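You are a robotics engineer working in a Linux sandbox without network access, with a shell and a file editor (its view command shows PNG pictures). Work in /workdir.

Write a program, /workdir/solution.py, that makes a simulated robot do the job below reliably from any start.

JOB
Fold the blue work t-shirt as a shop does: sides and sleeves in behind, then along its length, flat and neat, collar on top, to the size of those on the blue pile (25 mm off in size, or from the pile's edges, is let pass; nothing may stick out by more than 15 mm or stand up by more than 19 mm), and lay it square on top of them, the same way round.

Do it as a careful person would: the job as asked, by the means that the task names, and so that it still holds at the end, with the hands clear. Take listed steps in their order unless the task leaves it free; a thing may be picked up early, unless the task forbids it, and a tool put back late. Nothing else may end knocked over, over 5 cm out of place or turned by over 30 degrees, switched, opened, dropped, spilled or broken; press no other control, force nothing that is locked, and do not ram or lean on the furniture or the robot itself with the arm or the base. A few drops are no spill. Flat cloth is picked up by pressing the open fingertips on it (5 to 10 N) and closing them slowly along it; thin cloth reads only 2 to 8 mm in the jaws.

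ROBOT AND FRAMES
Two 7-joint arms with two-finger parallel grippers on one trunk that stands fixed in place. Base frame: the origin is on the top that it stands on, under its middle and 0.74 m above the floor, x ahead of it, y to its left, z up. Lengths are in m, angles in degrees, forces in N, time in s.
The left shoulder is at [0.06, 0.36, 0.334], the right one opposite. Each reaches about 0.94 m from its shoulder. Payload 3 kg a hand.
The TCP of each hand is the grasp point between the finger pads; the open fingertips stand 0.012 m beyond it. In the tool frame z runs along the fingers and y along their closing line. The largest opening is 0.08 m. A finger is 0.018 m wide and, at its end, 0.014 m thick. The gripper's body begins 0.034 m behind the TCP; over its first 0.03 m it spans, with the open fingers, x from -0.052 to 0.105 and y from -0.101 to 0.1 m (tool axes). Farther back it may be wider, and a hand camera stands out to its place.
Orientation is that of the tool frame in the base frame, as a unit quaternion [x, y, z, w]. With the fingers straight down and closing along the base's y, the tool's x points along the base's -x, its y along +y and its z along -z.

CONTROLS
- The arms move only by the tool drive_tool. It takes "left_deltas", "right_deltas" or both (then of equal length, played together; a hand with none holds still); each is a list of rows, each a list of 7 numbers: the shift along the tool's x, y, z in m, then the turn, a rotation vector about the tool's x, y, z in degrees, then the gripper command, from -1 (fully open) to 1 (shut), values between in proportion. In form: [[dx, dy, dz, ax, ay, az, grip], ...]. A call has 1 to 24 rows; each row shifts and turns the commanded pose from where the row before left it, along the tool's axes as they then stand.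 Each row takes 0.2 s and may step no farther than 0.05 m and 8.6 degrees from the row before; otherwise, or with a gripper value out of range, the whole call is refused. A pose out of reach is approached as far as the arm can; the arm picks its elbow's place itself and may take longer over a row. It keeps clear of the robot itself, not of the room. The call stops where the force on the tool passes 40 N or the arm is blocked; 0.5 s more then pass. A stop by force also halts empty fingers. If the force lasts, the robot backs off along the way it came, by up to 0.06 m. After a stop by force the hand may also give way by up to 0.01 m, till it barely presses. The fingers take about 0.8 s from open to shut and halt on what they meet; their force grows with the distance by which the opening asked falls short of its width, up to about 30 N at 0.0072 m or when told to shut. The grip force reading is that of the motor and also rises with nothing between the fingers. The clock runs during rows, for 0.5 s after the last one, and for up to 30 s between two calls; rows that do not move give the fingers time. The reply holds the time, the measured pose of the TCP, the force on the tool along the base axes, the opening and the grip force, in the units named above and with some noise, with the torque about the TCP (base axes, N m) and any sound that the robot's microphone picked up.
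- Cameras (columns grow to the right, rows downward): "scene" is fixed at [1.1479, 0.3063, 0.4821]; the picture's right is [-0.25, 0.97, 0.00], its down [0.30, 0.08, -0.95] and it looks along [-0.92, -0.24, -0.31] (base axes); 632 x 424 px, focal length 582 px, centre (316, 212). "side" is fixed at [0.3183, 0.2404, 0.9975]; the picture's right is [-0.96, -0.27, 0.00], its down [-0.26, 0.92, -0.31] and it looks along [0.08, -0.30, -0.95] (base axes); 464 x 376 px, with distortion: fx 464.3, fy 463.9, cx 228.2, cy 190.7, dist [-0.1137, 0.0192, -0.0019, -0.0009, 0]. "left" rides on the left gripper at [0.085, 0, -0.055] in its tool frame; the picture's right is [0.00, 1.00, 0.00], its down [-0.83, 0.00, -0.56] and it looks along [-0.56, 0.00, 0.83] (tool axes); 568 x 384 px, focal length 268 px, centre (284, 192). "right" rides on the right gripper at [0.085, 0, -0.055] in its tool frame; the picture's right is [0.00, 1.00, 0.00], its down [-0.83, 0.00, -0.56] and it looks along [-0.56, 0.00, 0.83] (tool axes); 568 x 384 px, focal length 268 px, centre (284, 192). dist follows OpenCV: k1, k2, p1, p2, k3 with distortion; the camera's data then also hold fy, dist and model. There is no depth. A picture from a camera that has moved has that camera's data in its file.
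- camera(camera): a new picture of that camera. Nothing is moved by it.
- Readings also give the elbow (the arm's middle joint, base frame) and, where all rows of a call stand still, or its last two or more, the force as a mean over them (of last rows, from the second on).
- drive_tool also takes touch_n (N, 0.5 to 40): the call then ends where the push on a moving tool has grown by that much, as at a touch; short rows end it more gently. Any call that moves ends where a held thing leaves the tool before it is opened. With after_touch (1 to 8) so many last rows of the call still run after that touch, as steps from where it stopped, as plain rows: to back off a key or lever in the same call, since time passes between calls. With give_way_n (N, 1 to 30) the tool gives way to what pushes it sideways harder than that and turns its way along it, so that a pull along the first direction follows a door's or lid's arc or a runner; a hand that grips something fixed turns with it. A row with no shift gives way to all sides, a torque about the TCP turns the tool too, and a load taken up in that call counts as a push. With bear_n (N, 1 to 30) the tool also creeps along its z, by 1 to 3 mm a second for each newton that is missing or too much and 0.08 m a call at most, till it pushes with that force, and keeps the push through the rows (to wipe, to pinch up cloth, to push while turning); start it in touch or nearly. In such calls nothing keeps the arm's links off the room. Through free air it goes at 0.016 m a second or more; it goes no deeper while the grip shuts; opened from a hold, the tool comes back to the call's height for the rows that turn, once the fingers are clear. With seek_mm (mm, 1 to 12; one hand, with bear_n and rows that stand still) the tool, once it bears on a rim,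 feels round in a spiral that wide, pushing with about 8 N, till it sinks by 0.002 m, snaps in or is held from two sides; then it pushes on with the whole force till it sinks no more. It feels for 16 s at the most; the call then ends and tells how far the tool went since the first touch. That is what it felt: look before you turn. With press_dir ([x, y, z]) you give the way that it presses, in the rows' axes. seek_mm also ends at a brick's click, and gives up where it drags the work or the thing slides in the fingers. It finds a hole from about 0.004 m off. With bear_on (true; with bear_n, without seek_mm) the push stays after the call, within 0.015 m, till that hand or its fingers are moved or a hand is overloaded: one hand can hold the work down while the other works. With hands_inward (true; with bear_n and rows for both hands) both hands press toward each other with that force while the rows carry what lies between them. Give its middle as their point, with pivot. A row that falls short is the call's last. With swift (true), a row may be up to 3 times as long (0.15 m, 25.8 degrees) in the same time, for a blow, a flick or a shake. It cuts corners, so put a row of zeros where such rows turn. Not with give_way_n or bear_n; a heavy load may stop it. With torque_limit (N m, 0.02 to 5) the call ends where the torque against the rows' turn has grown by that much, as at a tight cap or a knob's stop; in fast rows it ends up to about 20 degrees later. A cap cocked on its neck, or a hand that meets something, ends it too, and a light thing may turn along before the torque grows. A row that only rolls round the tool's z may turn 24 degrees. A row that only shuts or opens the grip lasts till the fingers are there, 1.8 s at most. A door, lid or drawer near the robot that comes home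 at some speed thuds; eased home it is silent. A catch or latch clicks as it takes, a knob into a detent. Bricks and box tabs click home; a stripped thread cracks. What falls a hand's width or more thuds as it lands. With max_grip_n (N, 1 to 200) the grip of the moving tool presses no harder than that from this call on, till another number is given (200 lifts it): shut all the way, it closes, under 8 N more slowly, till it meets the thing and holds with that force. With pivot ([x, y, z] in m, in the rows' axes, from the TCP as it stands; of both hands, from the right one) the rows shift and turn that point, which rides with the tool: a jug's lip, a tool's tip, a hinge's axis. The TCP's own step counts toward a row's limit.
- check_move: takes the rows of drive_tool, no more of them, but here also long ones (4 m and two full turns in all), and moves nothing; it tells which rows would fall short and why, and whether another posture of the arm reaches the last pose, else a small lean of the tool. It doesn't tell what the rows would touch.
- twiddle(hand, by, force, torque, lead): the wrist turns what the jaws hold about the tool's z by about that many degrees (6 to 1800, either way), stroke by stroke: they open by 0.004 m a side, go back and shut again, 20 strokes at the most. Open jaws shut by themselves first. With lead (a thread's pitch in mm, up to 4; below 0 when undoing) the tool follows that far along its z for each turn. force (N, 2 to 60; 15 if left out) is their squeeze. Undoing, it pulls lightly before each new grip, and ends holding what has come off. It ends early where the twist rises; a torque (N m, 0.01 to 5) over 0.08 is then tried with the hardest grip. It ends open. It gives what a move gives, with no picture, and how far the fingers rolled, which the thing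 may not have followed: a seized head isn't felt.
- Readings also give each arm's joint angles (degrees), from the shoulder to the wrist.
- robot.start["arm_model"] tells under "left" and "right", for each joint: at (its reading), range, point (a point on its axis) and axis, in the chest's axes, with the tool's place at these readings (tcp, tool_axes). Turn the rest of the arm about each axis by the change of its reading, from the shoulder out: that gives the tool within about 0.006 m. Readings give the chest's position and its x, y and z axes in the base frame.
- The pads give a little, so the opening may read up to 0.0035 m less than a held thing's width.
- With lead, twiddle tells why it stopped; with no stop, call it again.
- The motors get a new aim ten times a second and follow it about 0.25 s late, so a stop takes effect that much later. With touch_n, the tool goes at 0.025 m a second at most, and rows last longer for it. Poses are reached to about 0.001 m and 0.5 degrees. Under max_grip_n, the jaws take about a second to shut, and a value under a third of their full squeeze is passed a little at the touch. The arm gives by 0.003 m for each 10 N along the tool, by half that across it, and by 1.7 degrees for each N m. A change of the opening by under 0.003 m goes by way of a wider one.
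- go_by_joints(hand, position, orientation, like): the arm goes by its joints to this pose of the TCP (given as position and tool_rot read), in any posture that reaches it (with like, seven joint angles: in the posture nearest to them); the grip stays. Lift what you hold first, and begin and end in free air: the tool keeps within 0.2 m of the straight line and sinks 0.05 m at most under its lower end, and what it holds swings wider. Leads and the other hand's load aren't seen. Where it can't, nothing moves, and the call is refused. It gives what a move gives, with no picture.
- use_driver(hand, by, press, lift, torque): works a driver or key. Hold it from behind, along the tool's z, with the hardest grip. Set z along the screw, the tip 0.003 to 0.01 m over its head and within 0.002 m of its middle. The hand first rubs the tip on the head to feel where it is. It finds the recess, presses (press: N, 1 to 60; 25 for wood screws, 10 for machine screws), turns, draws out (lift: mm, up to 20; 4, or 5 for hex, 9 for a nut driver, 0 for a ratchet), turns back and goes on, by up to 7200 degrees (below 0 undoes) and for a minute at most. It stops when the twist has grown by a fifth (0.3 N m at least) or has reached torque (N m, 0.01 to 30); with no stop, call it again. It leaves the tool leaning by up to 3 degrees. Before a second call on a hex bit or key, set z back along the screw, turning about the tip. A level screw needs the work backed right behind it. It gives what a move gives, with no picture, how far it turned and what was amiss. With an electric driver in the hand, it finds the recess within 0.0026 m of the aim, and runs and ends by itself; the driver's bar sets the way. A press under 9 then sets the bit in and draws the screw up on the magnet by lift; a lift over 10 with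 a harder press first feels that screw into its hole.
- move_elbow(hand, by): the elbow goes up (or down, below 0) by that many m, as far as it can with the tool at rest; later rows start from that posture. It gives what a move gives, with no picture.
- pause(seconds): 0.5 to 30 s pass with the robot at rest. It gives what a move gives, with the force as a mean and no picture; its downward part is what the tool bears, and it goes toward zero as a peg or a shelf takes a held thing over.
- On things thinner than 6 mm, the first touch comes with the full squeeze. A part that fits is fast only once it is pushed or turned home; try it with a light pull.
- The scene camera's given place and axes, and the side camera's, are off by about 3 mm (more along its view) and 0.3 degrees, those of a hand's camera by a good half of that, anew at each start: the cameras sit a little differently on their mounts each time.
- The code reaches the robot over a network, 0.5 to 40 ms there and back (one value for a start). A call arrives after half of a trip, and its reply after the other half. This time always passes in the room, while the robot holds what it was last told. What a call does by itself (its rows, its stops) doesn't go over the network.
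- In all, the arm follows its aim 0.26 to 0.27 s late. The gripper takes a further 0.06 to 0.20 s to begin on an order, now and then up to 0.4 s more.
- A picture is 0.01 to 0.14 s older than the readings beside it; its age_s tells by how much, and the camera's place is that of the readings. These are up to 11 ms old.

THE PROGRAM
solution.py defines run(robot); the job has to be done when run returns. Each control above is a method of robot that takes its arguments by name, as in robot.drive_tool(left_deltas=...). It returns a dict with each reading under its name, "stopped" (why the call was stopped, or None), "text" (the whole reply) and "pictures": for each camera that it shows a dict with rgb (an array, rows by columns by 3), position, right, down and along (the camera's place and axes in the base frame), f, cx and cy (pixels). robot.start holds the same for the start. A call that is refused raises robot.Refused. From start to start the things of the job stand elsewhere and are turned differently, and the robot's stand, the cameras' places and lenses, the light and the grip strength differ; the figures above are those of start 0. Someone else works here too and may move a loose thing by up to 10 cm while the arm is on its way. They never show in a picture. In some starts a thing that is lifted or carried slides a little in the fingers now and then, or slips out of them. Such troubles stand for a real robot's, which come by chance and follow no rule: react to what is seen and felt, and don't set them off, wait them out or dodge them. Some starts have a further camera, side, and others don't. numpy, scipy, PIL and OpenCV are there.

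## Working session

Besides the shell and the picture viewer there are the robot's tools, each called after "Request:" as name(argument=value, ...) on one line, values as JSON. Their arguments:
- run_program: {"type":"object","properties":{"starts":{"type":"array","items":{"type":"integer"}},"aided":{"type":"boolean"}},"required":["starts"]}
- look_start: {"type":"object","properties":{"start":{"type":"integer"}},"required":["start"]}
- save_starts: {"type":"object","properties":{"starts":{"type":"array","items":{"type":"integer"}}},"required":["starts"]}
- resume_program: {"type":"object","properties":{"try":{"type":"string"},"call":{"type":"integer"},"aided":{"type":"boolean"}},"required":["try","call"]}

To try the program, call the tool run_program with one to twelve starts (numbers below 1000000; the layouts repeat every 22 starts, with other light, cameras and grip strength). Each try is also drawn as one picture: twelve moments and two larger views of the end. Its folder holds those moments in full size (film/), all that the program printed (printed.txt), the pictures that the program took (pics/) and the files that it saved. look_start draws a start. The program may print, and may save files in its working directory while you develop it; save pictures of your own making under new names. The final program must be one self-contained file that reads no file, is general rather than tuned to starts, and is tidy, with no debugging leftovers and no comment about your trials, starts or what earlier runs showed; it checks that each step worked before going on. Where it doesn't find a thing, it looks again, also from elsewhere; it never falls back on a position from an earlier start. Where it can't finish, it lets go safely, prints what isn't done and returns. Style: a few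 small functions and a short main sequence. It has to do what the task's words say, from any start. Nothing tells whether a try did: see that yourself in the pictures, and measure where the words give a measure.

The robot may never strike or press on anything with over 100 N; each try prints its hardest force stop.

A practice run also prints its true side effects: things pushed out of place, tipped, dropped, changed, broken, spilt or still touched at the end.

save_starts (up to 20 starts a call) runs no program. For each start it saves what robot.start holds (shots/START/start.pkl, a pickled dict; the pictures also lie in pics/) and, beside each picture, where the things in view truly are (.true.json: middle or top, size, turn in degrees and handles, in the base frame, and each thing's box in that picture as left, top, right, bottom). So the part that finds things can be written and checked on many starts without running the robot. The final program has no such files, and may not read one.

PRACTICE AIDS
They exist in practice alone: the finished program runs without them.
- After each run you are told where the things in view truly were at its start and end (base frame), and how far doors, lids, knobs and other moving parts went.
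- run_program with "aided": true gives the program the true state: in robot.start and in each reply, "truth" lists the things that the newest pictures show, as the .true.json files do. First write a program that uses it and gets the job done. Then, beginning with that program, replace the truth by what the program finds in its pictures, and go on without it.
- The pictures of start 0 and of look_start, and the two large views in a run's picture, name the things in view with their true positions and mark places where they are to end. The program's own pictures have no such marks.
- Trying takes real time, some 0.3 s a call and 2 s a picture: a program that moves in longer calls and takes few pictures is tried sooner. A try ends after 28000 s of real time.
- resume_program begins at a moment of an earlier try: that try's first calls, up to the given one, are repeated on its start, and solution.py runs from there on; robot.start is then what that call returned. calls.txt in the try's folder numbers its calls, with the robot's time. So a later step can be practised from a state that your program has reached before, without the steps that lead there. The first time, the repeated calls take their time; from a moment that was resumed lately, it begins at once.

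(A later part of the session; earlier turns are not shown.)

View /workdir/runs/023_start3/film.png

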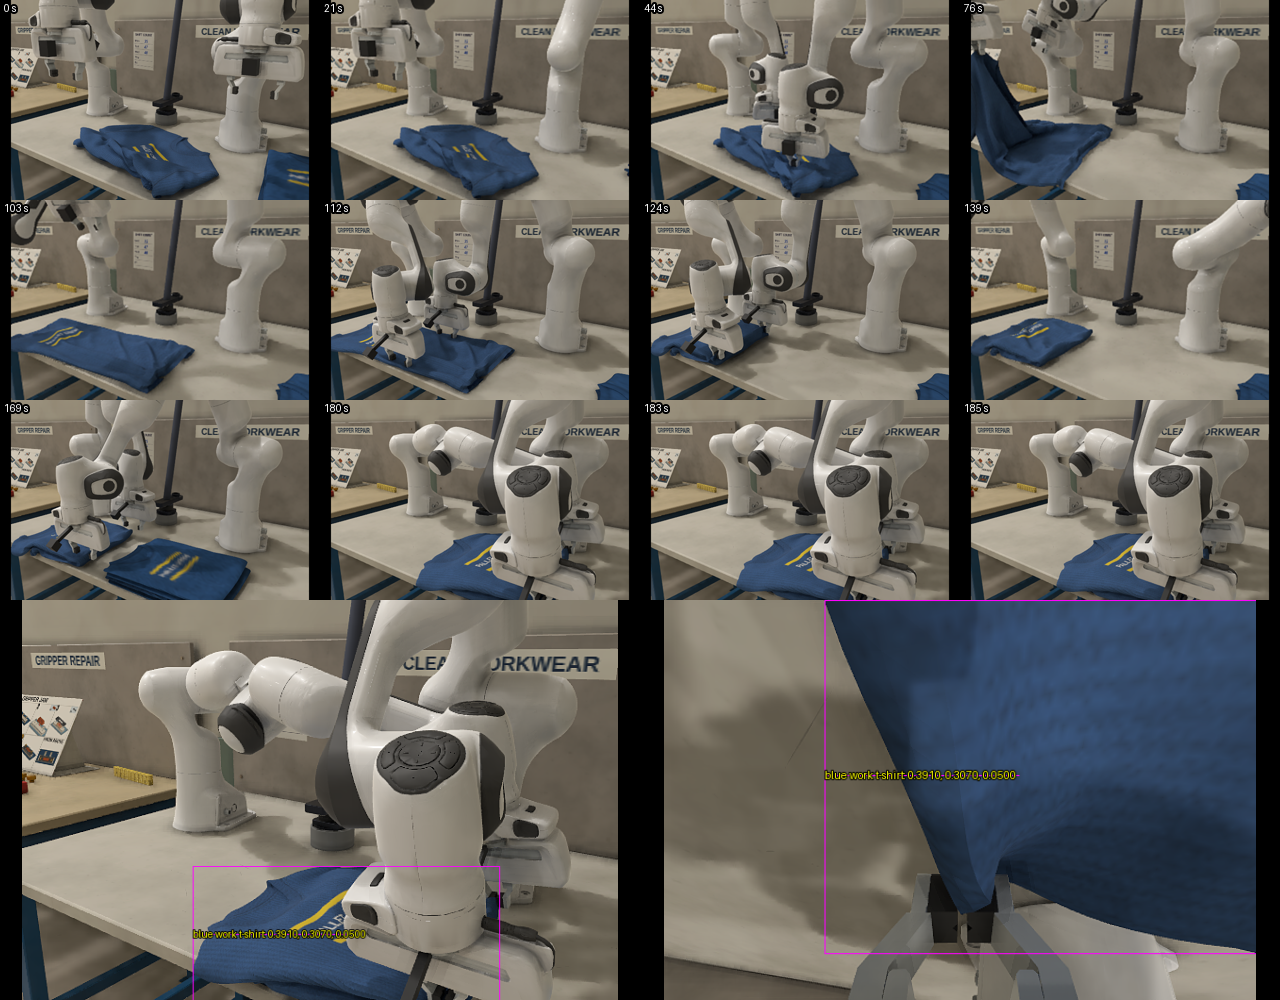

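```bash
cd /workdir; ls; cat fold.py
```

```text
__pycache__
crop.py
exp10.py
exp12.py
exp13.py
exp14.py
exp15.py
exp16.py
exp17.py
fitk.py
fold.py
hm.py
ids.txt
kin.py
kmock.py
lg.sh
lib.py
mock.py
ms.py
opt1.py
pick.py
pics
runs
see.py
sheet.py
sheet0.py
shots
solution.py
stages.py
stages2.py
stages3.py
start0
t.py
tv.py
vis.py
wrap.py
import re
from collections import namedtuple

import cv2
import numpy as np
from scipy import ndimage as ndi
from scipy.spatial.transform import Rotation as Rot

V = dict(hem_gap=0.06, hem_in=0.022, hem_off=0.105, hem_min=0.0037, h_collar=0.295, h_hem=0.255, yc=-0.10,
         m_in=0.025, m_gap=0.06, m_force=6, Lc=0.385, m_swing=0, m_rel='follow', m_up=0.01, m_end=0.0,
         e_in=0.015, e_gap=0.06, e_side=0.03, e_z=0.11, e_rel='follow', e_swing=0, e_room=0.04, e_low=0.033, e_force=6, back=True, push_z=0.0167, rise=0, scoop=14, push_step=0.013, c2=0.024, R=0.22)

HANDS = ('left', 'right')
SIDE = {'left': 1, 'right': -1}
BASE = {'left': np.array([0.06, 0.36]), 'right': np.array([0.06, -0.36])}
DOWN = Rot.from_quat([0, 1, 0, 0])
OPEN, SHUT = 0.08, 0.0
PILE_TOP = 0.039
CELL, CORNER, GRID = 0.002, np.array([-0.25, -0.7]), (500, 950)

Box = namedtuple('Box', 'centre heading length width')


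class Trouble(Exception):
    """A step did not work."""


# ---------------------------------------------------------------- poses and motion

def unit(heading):
    return np.array([np.cos(np.radians(heading)), np.sin(np.radians(heading))])


def axes(heading):
    """Rows: along the heading, and to its left."""
    return np.array([unit(heading), unit(heading + 90)])


def bearing(v):
    return np.degrees(np.arctan2(v[1], v[0]))


def pose(xy, z, yaw, swing=(0, 0), gap=SHUT):
    """Place, yaw (the camera is on the side opposite to it), swing of the fingertips toward x and y, jaw gap."""
    return np.array([xy[0], xy[1], z, yaw, swing[0], swing[1], gap], float)


def shifted(p, dx=0.0, dy=0.0, dz=0.0, gap=None):
    return np.r_[p[:3] + [dx, dy, dz], p[3:6], p[6] if gap is None else gap]


def looking(xy, z, yaw, gap=OPEN):
    """The pose in which the hand's camera looks straight down."""
    return pose(xy, z, yaw, -34 * unit(yaw), gap)


def rotation(p):
    p = np.asarray(p)
    swing = np.stack([p[..., 5], -p[..., 4], 0 * p[..., 3]], -1)
    yaw = p[..., 3:4] * [0, 0, 1]
    return Rot.from_rotvec(swing, degrees=True) * Rot.from_rotvec(yaw, degrees=True) * DOWN


def grip(gap):
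    return float(np.clip(1 - gap / 0.04, -1, 1))


def sample(ways, step):
    """Cuts the hands' ways (equally many poses each) into rows that start and end gently."""
    count = len(next(iter(ways.values())))

    def at(way, t):
        poses = np.stack([np.interp(t, range(count), column) for column in way.T], 1)
        poses[:, 6] = way[np.ceil(t - 1e-9).astype(int), 6]
        return poses

    fine = np.linspace(0, count - 1, 12 * count)
    cost = np.full(len(fine) - 1, 1e-5)
    for way in ways.values():
        poses = at(way, fine)
        turns = rotation(poses)
        cost = np.maximum(cost, np.linalg.norm(np.diff(poses[:, :3], axis=0), axis=1) / step)
        cost = np.maximum(cost, np.degrees((turns[:-1].inv() * turns[1:]).magnitude()) / 8.2)
    total = np.r_[0, np.cumsum(cost)]
    shares = np.cumsum([0.6] + [1] * int(np.ceil(total[-1] - 1.45)) + [0.6, 0.25])
    t = np.interp(shares / shares[-1] * total[-1], total, fine)
    return {hand: at(way, t) for hand, way in ways.items()}


def posture(model, chest, hand, p, shoulder=None):
    """Joint angles for a pose, with the upper arm untwisted or else with this angle of the first joint."""
    azimuth = bearing(p[:2] - BASE[hand])
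    first = -SIDE[hand] * azimuth if shoulder is None else shoulder
    angles = np.array([first, 0, -SIDE[hand] * azimuth - first, 130, 0, 50, SIDE[hand] * (p[3] - azimuth)])
    free = np.arange(7) != (2 if shoulder is None else 0)
    for _ in range(30):
        turn, shift, joints = Rot.identity(), chest, []
        for point, axis, angle in zip(model['point'], model['axis'], np.radians(angles - model['at'])):
            joints.append((turn.apply(point) + shift, turn.apply(axis)))
            turn = turn * Rot.from_rotvec(angle * np.array(axis))
            shift = joints[-1][0] - turn.apply(point)
        tcp, tool = turn.apply(model['tcp']) + shift, turn * Rot.from_matrix(np.transpose(model['tool_axes']))
        jacobian = np.array([np.r_[np.cross(axis, tcp - point), axis] for point, axis in joints]).T * free
        error = np.r_[p[:3] - tcp, (rotation(p) * tool.inv()).as_rotvec()]
        change = np.degrees(jacobian.T @ np.linalg.solve(jacobian @ jacobian.T + 1e-4 * np.eye(6), error))
        angles += change * 15 / max(15, abs(change).max())
        if abs(change).max() < 0.2:
            break
    return np.clip(angles, *np.transpose(model['range']))


class Arms:
    """Moves the hands through poses given in the base frame."""

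    def __init__(self, robot):
        self.robot, self.state = robot, robot.start
        self.aim = {h: pose(self.place(h), self.place(h)[2], 0, gap=OPEN) for h in HANDS}

    def place(self, hand):
        return np.array(self.state[hand + '_position'])

    def width(self, hand):
        return self.state[hand + '_width']

    def now(self, hand):
        return np.r_[self.place(hand), self.aim[hand][3:]]

    def rows(self, hand, poses):
        places = np.vstack([self.place(hand), poses[:, :3]])
        turns = Rot.from_quat(np.vstack([self.state[hand + '_tool_rot'], rotation(poses).as_quat()]))
        shifts = turns[:-1].inv().apply(np.diff(places, axis=0))
        angles = (turns[:-1].inv() * turns[1:]).as_rotvec(degrees=True)
        for part, most in ((shifts, 0.0499), (angles, 8.59)):
            part *= most / np.maximum(most, np.linalg.norm(part, axis=1, keepdims=True))
        return np.c_[shifts, angles, [grip(g) for g in poses[:, 6]]].tolist()

    def follow(self, paths, **options):
        """Drives up to the end or to the first row that is stopped or falls short; gives the rows left over."""
        count = len(next(iter(paths.values())))
        for part in np.array_split(np.arange(count), -(-count // 24)):
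            rows = {h + '_deltas': self.rows(h, path[part]) for h, path in paths.items()}
            self.state = self.robot.drive_tool(**rows, **options)
            early = re.search(r'(?:stopped in|out of reach[^\n]*?) row (\d+)', self.state['text'])
            last = part[int(early.group(1)) - 1 if early else -1]
            self.aim.update({h: path[last] for h, path in paths.items()})
            if early or self.state['stopped']:
                break
        return {h: path[last + 1:] for h, path in paths.items() if last + 1 < count}

    def go(self, *stages, step=0.047, snags=1, **options):
        """Each stage gives a pose for every hand that moves; it goes on after so many stops by force."""
        ways = {h: np.array([stage[h] for stage in stages]) for h in stages[0]}
        for _ in range(10):
            ways = self.follow(sample({h: np.vstack([self.now(h), way]) for h, way in ways.items()}, step), **options)
            stopped = self.state['stopped'] or ''
            if 'touch_n' in options and 'as much as was asked' in stopped:
                return
            snags -= bool(stopped)
            if stopped and (snags < 0 or 'force' not in stopped):
                raise Trouble(stopped)
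            if not ways:
                return
        raise Trouble('a pose is out of reach')

    def one(self, hand, *poses, **options):
        self.go(*({hand: p} for p in poses), **options)

    def by(self, hands, dx=0.0, dy=0.0, dz=0.0, gap=None):
        return {h: shifted(self.now(h), dx, dy, dz, gap) for h in hands}

    def jaws(self, hands, gaps, **options):
        rows = [[0, 0, 0, 0, 0, 0, grip(g)] for g in gaps]
        self.state = self.robot.drive_tool(**{h + '_deltas': rows for h in hands}, **options)
        for hand in hands:
            self.aim[hand] = shifted(self.aim[hand], gap=gaps[-1])

    def swing_to(self, hand, p, shoulder=None):
        """Goes by the joints into a posture from which the elbow stays clear of the wall."""
        chest = np.array(self.state['chest position'])
        like = posture(self.robot.start['arm_model'][hand], chest, hand, p, shoulder)
        self.state = self.robot.go_by_joints(hand=hand, position=p[:3].tolist(),
                                             orientation=rotation(p).as_quat().tolist(), like=like.tolist())
        self.aim[hand] = shifted(p, gap=self.aim[hand][6])

    def pinch(self, hands, z=0.0165, force=6):
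        """Presses the open fingertips on the cloth and closes them along it; gives the thinnest reading."""
        self.go({h: shifted(self.now(h), dz=z - self.place(h)[2]) for h in hands}, step=0.015)
        self.jaws(hands, [self.aim[hands[0]][6]] * 3 + [SHUT], bear_n=force)
        return min(self.width(h) for h in hands)

    def look(self, hand):
        return self.robot.camera(camera=hand)['pictures'][hand]


# ---------------------------------------------------------------- seeing

def cells(points):
    return np.moveaxis((np.asarray(points) - CORNER) / CELL, -1, 0)


def blue_at(picture, z):
    """Map of the bench: where the picture shows shirt cloth in the plane at height z."""
    rgb = cv2.GaussianBlur(picture['rgb'].astype('f4'), (0, 0), 0.7)
    blueness = (rgb[..., 2] - rgb[..., 0]) / (rgb[..., 2] + rgb[..., 0] + 12)
    frame = np.array([picture[k] for k in ('right', 'down', 'along')])
    to_camera = np.c_[CELL * frame[:, 1], CELL * frame[:, 0], frame @ (np.r_[CORNER, z] - picture['position'])]
    lens = np.array([[picture['f'], 0, picture['cx'] - 0.5], [0, picture['f'], picture['cy'] - 0.5], [0, 0, 1]])
    view = cv2.warpPerspective(blueness, lens @ to_camera, GRID[::-1], flags=cv2.INTER_LINEAR | cv2.WARP_INVERSE_MAP)
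    return view > 0.13


def patches(picture, low, high):
    """Shirt-sized blue patches that fill both heights, which cuts off their side faces."""
    masks = [ndi.binary_fill_holes(ndi.binary_closing(blue_at(picture, z))) for z in {low, high}]
    labels, _ = ndi.label(ndi.binary_opening(np.all(masks, axis=0), iterations=2))
    return [labels == k for k, size in enumerate(np.bincount(labels.ravel())) if k and size * CELL ** 2 > 0.03]


def middle(mask):
    return np.argwhere(mask).mean(0) * CELL + CORNER


def patch_near(picture, point, low, high=None):
    found = patches(picture, low, high or low)
    if not found:
        raise Trouble('no shirt in view')
    return min(found, key=lambda mask: np.linalg.norm(middle(mask) - point))


def outline(mask):
    points = max(cv2.findContours(mask.astype('u1'), cv2.RETR_EXTERNAL, cv2.CHAIN_APPROX_NONE)[0], key=len)
    return ndi.gaussian_filter1d(points[:, 0, ::-1] * CELL + CORNER, 1, axis=0, mode='wrap')


def edge(mask, point, direction, reach=0.06):
    """The first cloth point on a line through the point, coming along the direction."""
    line = point + np.arange(-reach, reach, 0.0005)[:, None] * direction
    inside = ndi.map_coordinates(mask.astype('f4'), cells(line), order=1) > 0.5
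    if not inside.any():
        raise Trouble('the cloth has no edge where it should')
    return line[inside.argmax()]


def box(mask, heading=None):
    """Rectangle from the collar tips to the far end; without a heading to go by, the emptier end is the collar."""
    points = outline(mask)
    chords = (np.roll(points, 12, axis=0) - points) @ [1, 1j]
    options = np.angle((chords ** 4).sum(), deg=True) / 4 + np.array([-90, 0, 90, 180])
    if heading is None:
        spans = [(points @ unit(a), middle(mask) @ unit(a)) for a in options]
        heading = options[np.argmax([m - t.min() for t, m in spans])]
    heading += min((options - heading + 180) % 360 - 180, key=abs)
    along, across = (points @ axes(heading).T).T
    ends = np.array([np.percentile(along, [0.3, 98]), np.percentile(across, [5, 95])])
    return Box(ends.mean(1) @ axes(heading), heading, *np.diff(ends).ravel())


def find_collar(mask):
    """Fits the line of collar and shoulders: point between the collar tips, heading to the hem, misfit."""
    distance = (ndi.distance_transform_edt(~mask) - ndi.distance_transform_edt(mask)) * CELL
    across = np.linspace(-0.19, 0.19, 51)
    drop = np.interp(abs(across), [0, 0.03, 0.055, 0.076, 0.092, 0.2125], [0.022, 0.02, 0.013, 0, 0.013, 0.063])
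    line = np.c_[drop, across]

    def fit(origins, heading):
        points = origins[:, None] + np.r_[line, line[::5] + [0.04, 0]] @ axes(heading)
        off = ndi.map_coordinates(distance, cells(points), order=1, cval=1)
        misfit = np.minimum(abs(off[:, :51]), 0.015).mean(1) + 0.02 * (off[:, 51:] > 0).mean(1)
        return misfit.min(), heading, *origins[misfit.argmin()]

    rim = outline(mask)[::3]
    _, heading, *origin = min(fit(rim - 0.022 * unit(a), a) for a in range(-180, 180, 4))
    around = origin + np.mgrid[-8:9, -8:9].reshape(2, -1).T * 0.001
    misfit, heading, *origin = min(fit(around, a) for a in heading + np.arange(-4, 4.1, 0.5))
    return np.array(origin), heading, misfit


# ---------------------------------------------------------------- the pile

def see_pile(arms, around, heading=None):
    arms.swing_to('left', looking([np.clip(around[0] + 0.13, 0.32, 0.52), min(around[1], 0.72)], 0.48, 0))
    return box(patch_near(arms.look('left'), around, 0.01, PILE_TOP - 0.01), heading)


def hover(hand, p, z):
    """The pose raised to z, and moved out to where the arm need not fold up tight."""
    out = p[:2] - BASE[hand]
    return np.r_[BASE[hand] + out * max(1, 0.325 / np.linalg.norm(out)), z, p[3:]]


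def push_way(pile, side, centre, heading):
    """Poses of two fingertips that steer the pile along one arc; side is their way as seen from its heading."""
    turn = np.radians(heading - pile.heading) or 1e-6
    chord = (centre - pile.centre) @ [1, 1j]
    skew = np.angle(chord / np.exp(1j * (np.radians(pile.heading + side) + turn / 2)))
    excess = skew - np.clip(skew, -0.45, 0.45)
    chord, skew = chord * np.exp(-1j * excess) * max(np.cos(excess), 0.05), skew - excess
    depth, breadth = np.array([pile.length + 0.02, pile.width + 0.008])[::-1 if side % 180 else 1] / 2
    bend = 2 * np.sin(turn / 2) / abs(chord)
    offset = np.clip(-V['c2'] * bend / np.cos(skew) - depth * np.tan(skew), 0.06 - breadth, breadth - 0.06)
    way = []
    for t, back in [(0, 0.04)] + [(t, 0.013) for t in np.linspace(0, 1, 13)] + [(1, 0.04)]:
        moved = chord * np.expm1(1j * turn * t) / np.expm1(1j * turn)
        ahead = pile.heading + side + np.degrees(turn) * t
        tips = pile.centre + [moved.real, moved.imag] + np.array([-depth - back, offset]) @ axes(ahead)
        scoop = np.interp(np.linalg.norm(tips - BASE['left']), [0.67, 0.77], [V['scoop'], 4])
        way.append(pose(tips, V['push_z'] + V['rise'] * t, ahead - 180, scoop * unit(ahead), OPEN))
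    way = np.array(way)
    way[:, 3] -= 360 * np.round((way[7, 3] - bearing(way[7, :2] - BASE['left']) + 45) / 360)
    return way


def push(arms, pile, side, centre, heading):
    """Pushes the lower shirt of the pile, with the hand leaning back so that it clears what lies on top."""
    way = push_way(pile, side, np.asarray(centre), heading)
    if np.linalg.norm(way[:, :2] - BASE['left'], axis=1).min() < 0.23:
        raise Trouble('the pile lies too near the arm to be pushed')
    arms.swing_to('left', hover('left', way[0], 0.15))
    arms.one('left', shifted(way[0], dz=0.035), way[0], step=0.03)
    arms.one('left', *way[1:], step=V['push_step'], snags=6)
    arms.one('left', shifted(arms.now('left'), dz=0.05), hover('left', arms.now('left'), 0.15))
    return see_pile(arms, centre, heading)


def halfway(home):
    """Place and heading at which the pile is half turned, clear of the arm's foot."""
    chord = unit(55) - unit(home.heading)
    return home.centre + max(V['R'], (0.8 - home.centre[1]) / chord[1]) * chord, 55


def turn_pile(arms, home):
    """Turns the pile so that its collar points to the right, and leaves it beside the work."""
    pile = push(arms, home, 90, *halfway(home))
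    ahead = max(0.375 - pile.centre[0], 0.1)
    return push(arms, pile, -90, pile.centre + [ahead, -ahead * (0.6 if pile.centre[1] > 0.83 else 0.3)], 90)


def return_pile(arms, pile, home):
    """Pushes the pile past the arm's foot and turns it back to where it stood."""
    home = home._replace(heading=home.heading + 4)
    centre, heading = halfway(home)
    ahead = max(0.39 - centre[0], 0.14)
    if pile.centre[1] < 0.62:
        pile = push(arms, pile, 0, centre + [ahead, -0.315 * ahead], 90)
    pile = push(arms, pile, 90, centre, heading)
    pile = push(arms, pile, -90, home.centre, home.heading)
    for _ in range(2):
        if np.linalg.norm(pile.centre - home.centre) > 0.03:
            side = 90 * round((bearing(home.centre - pile.centre) - pile.heading) / 90)
            pile = push(arms, pile, side, home.centre, pile.heading)
    return pile


# ---------------------------------------------------------------- folding

def slide_out(arms):
    """Slides the heap away from the left arm's foot till both shoulders can be reached."""
    arms.swing_to('left', pose([0.5, 0.42], 0.25, -30))
    arms.swing_to('right', looking([0.42, 0.05], 0.45, 0))
    for _ in range(3):
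        mask = patch_near(arms.look('right'), [0.33, 0.05], 0.004)
        origin, heading, _ = find_collar(mask)

        def room(slide):
            return np.linalg.norm(origin + np.array([0.045 + slide, 0.135]) @ axes(heading) - BASE['left'])

        if room(0) > 0.30:
            return mask, origin, heading
        slide = next(d for d in np.arange(0, 0.6, 0.005) if room(d) > 0.325) * unit(heading)

        def over(z):
            return {'left': pose(origin + [0.215, 0.11] @ axes(heading), z, heading + 45),
                    'right': pose(origin + [0.16, -0.19] @ axes(heading), z, heading + 70)}

        arms.go(over(0.14), over(0.032))
        for hand in HANDS:
            arms.go(arms.by([hand], dz=-0.022), step=0.005, touch_n=2)
        arms.go(arms.by(HANDS, *slide), step=0.018, bear_n=3)
        arms.go(arms.by(HANDS, dz=0.08), {'left': pose([0.55, 0.34], 0.16, heading + 45, gap=0.05),
                                          'right': looking([0.40, 0.05], 0.36, 0, 0.05)})
    raise Trouble('the shoulders stay out of reach')


def spread(arms, mask, origin, heading):
    """Hangs the shirt from its shoulders and lays its lower half out; the right hand keeps its shoulder."""
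    spots = {h: edge(mask, origin + [0.033, s] @ axes(heading), unit(heading)) + 0.012 * unit(heading)
             for h, s in (('left', 0.15), ('right', -0.135))}
    arms.swing_to('left', pose(spots['left'] + [0.04, 0], 0.13, heading - 90), shoulder=55)
    arms.go(*({h: pose(spots[h] + [dx, 0], z, heading - 90 * SIDE[h], gap=0.05) for h in HANDS}
              for dx, z in ((0.03, 0.1), (0, 0.035))))
    arms.pinch(HANDS)
    half = np.linalg.norm(spots['left'] - spots['right']) / 2

    def both(centre, z, a, left=0, right=0):
        return {h: pose(centre + SIDE[h] * half * unit(a + 90), z, a - 90 * SIDE[h], lean * unit(a))
                for h, lean in (('left', left), ('right', right))}

    top = np.array([0.32, 0.05])
    arms.go(both((spots['left'] + spots['right']) / 2 + [0.05, -0.03], 0.1, heading),
            both([0.42, 0.04], 0.4, 20, 0, 10), both(top, 0.69, 100, 0, 40))
    arms.jaws(HANDS, [SHUT] * 2)
    arms.go(both(top - 0.07 * unit(100), 0.6, 100, -10, 35), both(top - 0.31 * unit(100), 0.34, 100, -25, 5))
    arms.jaws(['left'], [0.05])
    arms.go({'left': shifted(arms.now('left'), -0.01, 0.04, 0.09), 'right': shifted(arms.now('right'), 0.02, -0.03, -0.02)},
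            {'left': looking([0.47, 0.12], 0.40, 0, V['hem_gap']), 'right': pose([0.53, -0.36], 0.22, 180)})


def take_hem(arms):
    """The left hand pinches both layers of the hem, straight below the held shoulder."""
    mask = patch_near(arms.look('left'), [0.35, -0.1], 0.004)
    rim = outline(mask)
    near, far = (rim[np.argmax(rim @ unit(a))] for a in (140, 55))
    spot = (near + far) / 2 + V['hem_off'] * unit(bearing(far - near))
    spot = edge(mask, spot, -unit(100), 0.1) - V['hem_in'] * unit(100)
    arms.one('left', *(pose(spot, z, 10, gap=V['hem_gap']) for z in (0.1, 0.035)))
    for _ in range(3):
        if arms.pinch(['left']) >= V['hem_min']:
            return
        arms.jaws(['left'], [OPEN])
        spot = spot - 0.012 * unit(100)
        arms.one('left', shifted(arms.now('left'), dz=0.025), pose(spot, 0.04, 10, gap=OPEN))
    arms.pinch(['left'], force=10)


def fold_sides(arms):
    """Lifts the shirt by the line from shoulder to hem and lays it down with both sides underneath."""
    y, near = V['yc'], 0.215
    width = {'left': V['h_hem'], 'right': V['h_collar']}

    def line(half, x, z, lean, ahead=0.0, up=0.0, y=y):
        return {h: pose([x + ahead * width[h], y + SIDE[h] * half], z + up * width[h], 90 - 90 * SIDE[h], (-lean, 0))
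                for h in HANDS}

    left, right = arms.place('left'), arms.place('right')
    half = min(0.28, np.linalg.norm(left - right) / 2)
    arms.go(line(half, 0.52, 0.22, 0, y=(left[1] + right[1]) / 2), line(0.30, 0.50, 0.54, 5))
    arms.go(line(0.35, 0.50, 0.54, 5), step=0.005, touch_n=4)
    half = (arms.place('left')[1] - arms.place('right')[1]) / 2
    arms.go(line(half, 0.36, 0.15, 25, up=1), line(half, near, 0, 46, up=1), step=0.04)
    arms.go(line(half, near, 0, 22, 0.46, 0.58), line(half, near - 0.005, 0.022, 0, 1), step=0.035)
    arms.go({h: shifted(arms.now(h), dy=0.05 * SIDE[h], gap=0.012) for h in HANDS}, step=0.015)
    arms.go({h: shifted(arms.now(h), 0, 0.015 * SIDE[h], 0.05) for h in HANDS},
            {'left': looking([0.46, y + 0.04], 0.42, 0, V['m_gap']), 'right': pose([0.55, -0.4], 0.2, 180, gap=V['m_gap'])})


def pair(spots, z, dy=0.0, lean=0.0, gap=SHUT):
    """Both hands across the shirt; they lean where the inner one reaches past the other arm."""
    inner, outer = sorted(HANDS, key=lambda h: spots[h][0])
    past = np.clip((SIDE[outer] * (spots[inner][1] + dy) - 0.08) / 0.22, 0, 1)
    swing = {inner: (-8 * past, SIDE[outer] * past * max(8, 100 * z) + lean), outer: (-5 - 15 * past, lean)}
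    return {h: pose(spots[h] + [0, dy], z, -180 * SIDE[h], swing[h], gap) for h in HANDS}


def let_go(arms, kind):
    """Opens both hands while they slide off the fold."""
    if kind == 'follow':
        arms.go(arms.by(HANDS, dy=0.018, gap=0.036), step=0.008)
        arms.go(arms.by(HANDS, dy=0.012, dz=0.02), arms.by(HANDS, dy=0.012, dz=0.06), step=0.025)
    elif kind == 'comb':
        arms.jaws(HANDS, [0.024])
        arms.go(arms.by(HANDS, dy=0.03, dz=0.003), arms.by(HANDS, dy=0.035, dz=0.06), step=0.02)
    else:
        arms.jaws(HANDS, [0.036])
        arms.go(arms.by(HANDS, dz=0.06), step=0.025)


def see_packet(arms, y):
    mask = patch_near(arms.look('left'), [0.36, y], 0.013)
    return mask, box(mask, 90)


def fold_length(arms):
    """Lifts the strip where the fold belongs and lays it back with the hem end underneath."""
    mask = patch_near(arms.look('left'), [0.36, V['yc']], 0.008)
    strip = box(mask, 90)
    along, across = axes(strip.heading)
    fold = strip.centre + (V['Lc'] - strip.length / 2) * along
    spots = {h: edge(mask, fold + SIDE[h] * strip.width / 2 * across, -SIDE[h] * across) - SIDE[h] * V['m_in'] * across
             for h in HANDS}
    above = pair(spots, 0.15, gap=V['m_gap'])
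    arms.swing_to('left', above['left'])
    arms.go(above, *(pair(spots, z, gap=V['m_gap']) for z in (0.09, 0.04)))
    arms.pinch(HANDS, 0.02, V['m_force'])
    tail = strip.length - V['Lc'] - 0.01
    top = -0.28
    end = top + tail + V['m_end']
    arms.go(pair(spots, tail + 0.012 + V['m_up'], top), step=0.04)
    arms.go(pair(spots, 0.9 * tail, end - 0.9 * tail - 0.01), pair(spots, 0.035, end, -V['m_swing']), step=0.035)
    let_go(arms, V['m_rel'])
    y = fold[1] + end - 0.18
    arms.go({'left': pose([0.25, y + 0.18], 0.2, -180, gap=OPEN), 'right': pose([0.6, y], 0.17, 180, gap=V['e_gap'])},
            {'left': looking([0.27, y + 0.05], 0.38, -180), 'right': pose([0.62, -0.48], 0.18, 180, gap=V['e_gap'])})
    return see_packet(arms, y)[1]


def lay_on_pile(arms, packet, pile):
    """Brings the pile up to the fold, takes the fold by its corners and draws the shirt onto the pile."""
    pile = see_pile(arms, pile.centre, pile.heading)
    pile = push(arms, pile, 180, packet.centre + [0, packet.length / 2 + V['e_room'] + 0.186], 90)
    arms.swing_to('left', looking([0.27, packet.centre[1] + 0.08], 0.38, -180))
    mask, packet = see_packet(arms, packet.centre[1])
    along, across = axes(packet.heading)
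    fold = packet.centre + packet.length / 2 * along
    spots = {h: edge(mask, fold - SIDE[h] * (packet.width / 2 - V['e_side']) * across, -along) - V['e_in'] * along
             for h in HANDS}
    goals = {h: pile.centre + (spots[h] - packet.centre) @ axes(packet.heading).T @ axes(pile.heading) for h in HANDS}
    above = pair(spots, 0.15, gap=V['e_gap'])
    arms.swing_to('left', shifted(above['left'], 0.1, 0.08))
    arms.swing_to('right', above['right'])
    arms.go(above, pair(spots, 0.05, gap=V['e_gap']))
    arms.pinch(HANDS, 0.025, V['e_force'])

    def at(share, z, lean=0):
        return pair({h: spots[h] + share * (goals[h] - spots[h]) for h in HANDS}, z, lean=lean)

    arms.go(at(0.02, 0.07), at(0.15, V['e_z']), at(0.8, V['e_z']), at(1, PILE_TOP + V['e_low'], -V['e_swing']), step=0.03)
    let_go(arms, V['e_rel'])
    arms.go({'left': pose([0.6, 0.45], 0.2, -180, gap=OPEN), 'right': pose([0.28, 0.2], 0.2, 180, gap=OPEN)},
            {'left': pose([0.6, 0.55], 0.25, -150, gap=OPEN), 'right': looking([0.28, 0.14], 0.4, 180)})
    return box(patch_near(arms.look('right'), pile.centre, 0.004, PILE_TOP + 0.012), 90)


def run(robot):
    arms = Arms(robot)
    home = see_pile(arms, [0.28, 0.65])
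    pile = turn_pile(arms, home)
    spread(arms, *slide_out(arms))
    take_hem(arms)
    fold_sides(arms)
    packet = fold_length(arms)
    pile = lay_on_pile(arms, packet, pile)
    if V['back']:
        arms.swing_to('right', pose([0.5, -0.4], 0.3, 180))
        return_pile(arms, pile, home)
```

```bash
cd /workdir; cat wrap.py; cat exp17.py; cat exp16.py; cat kmock.py; ls runs | tail -30
```

```text
"""logging stand-in around the robot, for experiments"""
import sys,time,traceback,inspect,numpy as np,builtins
sys.path.insert(0,'/workdir')
import fold
np.set_printoptions(precision=3,suppress=True,linewidth=200)
def log(*a):
    with open('log.txt','a') as f: builtins.print(*a,file=f)
def startid(robot):
    ids=eval(open('/workdir/ids.txt').read()); p=robot.start['left_position'][:2]
    return min(ids,key=lambda k:np.hypot(ids[k][0]-p[0],ids[k][1]-p[1]))
def stage():
    S=[f for f in inspect.stack(0) if f.filename.endswith('fold.py') and 'self' not in f.frame.f_locals and not f.function.startswith('<')]
    return f'{S[0].function}:{S[0].lineno}' if S else ''
class Logged:
    def __init__(s,robot,film=()):
        s.robot=robot; s.start=robot.start; s.Refused=robot.Refused; s.n=0; s.k=0; s.t0=time.time(); s.film=film
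    def call(s,name,**kw):
        s.n+=1
        try: r=getattr(s.robot,name)(**kw)
        except s.Refused as e: log(f'[{s.n}] {stage()} {name} REFUSED {str(e)[:200]}'); raise
        if name=='camera':
            T=r.get('truth'); T=(T['things'] if isinstance(T,dict) else T) or []; T=[t for t in T if 'blue' not in t['name'] or 'see_pile' not in stage()]
            log(f"  pic {s.k} {kw['camera']} {stage()}",*[(t['top_z'],t['corners'] if kw['camera']!='scene' else '') if 'blue' in t['name'] else (t['centre'],t['yaw']) for t in T if kw['camera']!='scene' or 'blue' in t['name']]); s.k+=1; return r
        s.last=r; H=[h for h in fold.HANDS if h+'_deltas' in kw or kw.get('hand')==h]
        log(f"[{s.n} {time.time()-s.t0:.0f}s {r['time_s']:.1f}] {stage()} {'J' if name=='go_by_joints' else ''}",*[f"{h[0]}{np.round(r[h+'_position'],3).tolist()} F{np.round(r[h+'_contact_force']).astype(int).tolist() if np.linalg.norm(r[h+'_contact_force'])>2.5 else ''} w{r[h+'_width']*1e3:.1f} q{np.round(r[h+'_joint angles']).astype(int).tolist()}".replace(', ',',') for h in H])
        for l in r['text'].split('\n'):
            if l and not l.startswith(('hardest' if not r['stopped'] else 'zz','time_s','left_','right_','chest','stops so far')) and 'joints allow' not in l and 'as much as was asked' not in l: log('    !',l[:130])
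        if name=='drive_tool' and stage().split(':')[0] in s.film: s.call('camera',camera='scene')
        return r
    def __getattr__(s,name): return lambda **kw:s.call(name,**kw)
def traced(name):
    f=getattr(fold,name)
    def g(*a,**k):
        r=f(*a,**k); log('   ',name,*[np.round(np.array(x,float),3) for x in r]); return r
    setattr(fold,name,g)
for n in ('box','find_collar'): traced(n)
_pw=fold.push_way
def _push_way(p,s,c,h): log('    GOAL',s,np.round(c,3),round(h,1)); return _pw(p,s,c,h)
fold.push_way=_push_way
def stereo(where):
    look=fold.Arms.look
    def two(self,hand):
        p=look(self,hand); names=[f.function for f in inspect.stack(0) if f.filename.endswith('fold.py')]
        if '/'.join(names[:2]) in where:
            self.one(hand,fold.shifted(self.now(hand),dy=0.1 if hand=='left' else -0.1)); look(self,hand)
        return p
    fold.Arms.look=two
def guarded(f,*a):
    try: return f(*a)
    except Exception as e: log('EXC',repr(e)[:200],[f'{f.name}:{f.lineno}' for f in traceback.extract_tb(e.__traceback__)])
import sys; sys.path.insert(0,'/workdir')
from wrap import *
import fold
from fold import V
A,B,C,D=(dict(hem_gap=g,hem_in=i) for g,i in ((0.06,0.022),(0.08,0.03),(0.08,0.045),(0.06,0.035)))
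M1,M2,M3=dict(m_in=0.02,m_gap=0.06),dict(m_in=0.03,m_gap=0.08),dict(m_in=0.03,m_gap=0.06)
E1,E2,E3,E4=(dict(e_gap=g,e_in=i) for g,i in ((0.06,0.015),(0.05,0.008),(0.08,0.025),(0.06,0.002)))
VAR={0:dict(**A,**M1,**E1,back=True),
1:dict(**B,**M2,**E2,m_rel='comb',e_rel='comb',back=True),
2:dict(**C,**M3,**E3,e_rel='comb',e_z=0.16),
3:dict(**D,**M1,**E4,m_rel='comb',e_z=0.085,back=True),
4:dict(**A,**M2,**E2,h_hem=0.265,m_swing=15,e_swing=10),
6:dict(**B,**M3,**E1,h_collar=0.285,m_rel='comb',e_rel='comb',e_low=0.025,back=True),
7:dict(**C,**M1,**E4,h_hem=0.265,e_rel='comb',e_side=0.04),
8:dict(**D,**M2,**E3,m_rel='comb',m_end=0.02,e_side=0.04),
9:dict(**B,**M1,**E2,m_up=0.03,e_rel='open',e_z=0.16),
10:dict(**A,**M3,**E4,h_collar=0.305,m_swing=15,m_rel='comb',e_rel='comb',e_swing=10,e_z=0.085),
11:dict(**C,**M2,**E1,h_hem=0.275,m_up=0.03,m_end=0.02,e_side=0.02,e_force=9),
16:dict(**B,**M3,**E2,m_force=9,e_rel='comb',e_side=0.02,e_low=0.025)}
stereo(['fold_length/run','see_packet/fold_length','lay_on_pile/run'])
def job(robot):
    V.update({'back':False,**VAR.get(startid(robot),{})}); log(VAR.get(startid(robot)))
    fold.run(robot)
    if V['back']:
        arms=fold.Arms(robot); arms.state=robot.last; p=arms.place('left'); arms.aim['left']=fold.looking(p,p[2],0)
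        arms.one('left',fold.looking(p[:2]+[0,0.04],0.42,0)); arms.look('left'); arms.one('left',fold.looking(p[:2]-[0,0.06],0.42,0)); arms.look('left')
def run(robot): guarded(job,Logged(robot,film=('fold_length','lay_on_pile','let_go')))
import sys; sys.path.insert(0,'/workdir')
from wrap import *
from fold import *
VAR={0:dict(scoop=6,push_z=0.014),1:dict(scoop=10,push_z=0.0145),2:dict(scoop=14,push_z=0.015),3:dict(scoop=18,push_z=0.0155),4:dict(scoop=6,push_z=0.016),7:dict(scoop=10,push_z=0.016),
11:dict(scoop=6,push_z=0.014,push_step=0.012),12:dict(scoop=10,push_z=0.0145,push_step=0.012),13:dict(scoop=14,push_z=0.015,push_step=0.012),15:dict(scoop=10,push_z=0.016,push_step=0.012),19:dict(scoop=10,push_z=0.0135),21:dict(scoop=18,push_z=0.0155,push_step=0.012)}
def job(robot):
    V.update(VAR.get(startid(robot),{})); log(VAR.get(startid(robot)))
    arms=Arms(robot); home=pile=see_pile(arms,[0.28,0.65])
    for _ in range(3):
        pile=turn_pile(arms,pile)
        pile=return_pile(arms,pile,home)
def run(robot): guarded(job,Logged(robot))
"""kmock.py START: runs solution.py on a kinematic model with a made-up bench picture"""
import sys,os,pickle,json,numpy as np,kin,cv2,inspect
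from scipy.spatial.transform import Rotation as Rot
import fold,wrap,vis,ms
H=fold.HANDS
class K:
    class Refused(Exception): pass
    def __init__(s,i): s.start=pickle.load(open(f'/workdir/shots/{i}/start.pkl','rb')); s.r=dict(s.start,text='',stopped=None)
    def drive_tool(s,left_deltas=None,right_deltas=None,**kw):
        r=dict(s.r); rows={'left':left_deltas,'right':right_deltas}; st={h:[np.array(r[h+'_position']),Rot.from_quat(r[h+'_tool_rot']),np.array(r[h+'_joint angles'],float)] for h in H}; worst={}; E=0; n=len(left_deltas or right_deltas)
        assert 1<=n<=24 and (not(left_deltas and right_deltas) or len(left_deltas)==len(right_deltas))
        for i in range(n):
            for h in H:
                if not rows[h]: continue
                a=rows[h][i]; assert np.linalg.norm(a[:3])<=0.05 and np.linalg.norm(a[3:6])<=8.6
                p,R,q=st[h]; p=p+R.apply(a[:3]); R=R*Rot.from_rotvec(a[3:6],degrees=True); q2,e=kin.ik(h,q,p,R); E=max(E,e); st[h]=[p,R,q2]; r[h+'_width']=max(0.005,0.04*(1-a[6]))
            for k,v in kin.clear({h:st[h][2] for h in H}).items():
                if v[0]<worst.get(k,(9,))[0]: worst[k]=(*v,i)
        for h in H: r[h+'_position'],r[h+'_tool_rot'],r[h+'_joint angles']=st[h][0].tolist(),st[h][1].as_quat().tolist(),st[h][2]
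        bad={k:f'{v[0]:.3f} {v[1]} row{v[2]}' for k,v in worst.items() if v[0]<(0.0 if 'bench' in k else 0.02)}
        r['text']=f'?? {bad} '+('short %.3f'%E if E>0.002 else '') if bad or E>0.002 else ''; r['time_s']+=0.2*n+0.5; s.r=r; return r
    def go_by_joints(s,hand,position,orientation,like=None):
        r=dict(s.r); r[hand+'_position']=list(position); r[hand+'_tool_rot']=list(orientation); r['time_s']+=2.5
        r[hand+'_joint angles'],e=kin.ik(hand,like,np.array(position),Rot.from_quat(orientation),it=80)
        bad={k:f'{v[0]:.3f} {v[1]}' for k,v in kin.clear({h:np.array(r[h+'_joint angles']) for h in H}).items() if v[0]<0.02}
        r['text']=f'?? {bad} {e:.3f}' if bad or e>0.002 else ''; s.r=r; return r
    def pause(s,seconds): return s.r
    def camera(s,camera): return {'pictures':{camera:None}}
def rect(c,a,L,W):
    q=(np.stack(np.meshgrid(*map(np.arange,fold.GRID),indexing='ij'),-1)*fold.CELL+fold.CORNER-c)@fold.axes(a).T
    return (abs(q[...,0])<L/2)&(abs(q[...,1])<W/2)
def fake(i):
    """made-up masks by stage"""
    real=fold.patch_near; see=fold.see_pile; n=[0]; last=[]; push=fold.push
    load=lambda f:{k:(np.array(v) if isinstance(v,list) else v) for k,v in vis.load(f).items()}
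    def patch(picture,point,low,high=None):
        names=[f.function for f in inspect.stack(0)]
        if 'see_pile' in names and not last: return real(load(ms.pics(f'/workdir/runs/018_start{i}')[0]),point,low,high)
        if 'see_pile' in names: return rect(np.array(last[-1][0]),last[-1][1],0.352,0.278)
        if 'slide_out' in names: n[0]+=1; return real(load(ms.pics(f'/workdir/runs/016_start{i}')[min(n[0]-1,1)]),point,low,high)
        if 'take_hem' in names: return rect([0.37,-0.12],100,0.42,0.36)
        if 'fold_length' in names and low<0.01: return rect([0.365,fold.V['yc']],90,0.69,0.28)
        if high is None: return rect([0.365,-0.22],90,0.375,0.285)
        return rect(point,90,0.372,0.286)
    fold.patch_near=patch; fold.push=lambda arms,p,s,c,h:(last.append((c,h)),push(arms,p,s,c,h))[1]
if __name__=='__main__':
    i=int(sys.argv[1]); fake(i); import solution
    os.makedirs(f'runs/999_start{i}',exist_ok=True); os.chdir(f'runs/999_start{i}'); open('log.txt','w').close(); solution.run(K(i)); print(open('log.txt').read())
022_start19
022_start2
022_start21
022_start3
022_start4
022_start7
023_start0
023_start1
023_start10
023_start11
023_start16
023_start2
023_start3
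023_start4
023_start6
023_start7
023_start8
023_start9
999_start0
999_start1
999_start10
999_start11
999_start16
999_start2
999_start3
999_start4
999_start6
999_start7
999_start8
999_start9
```

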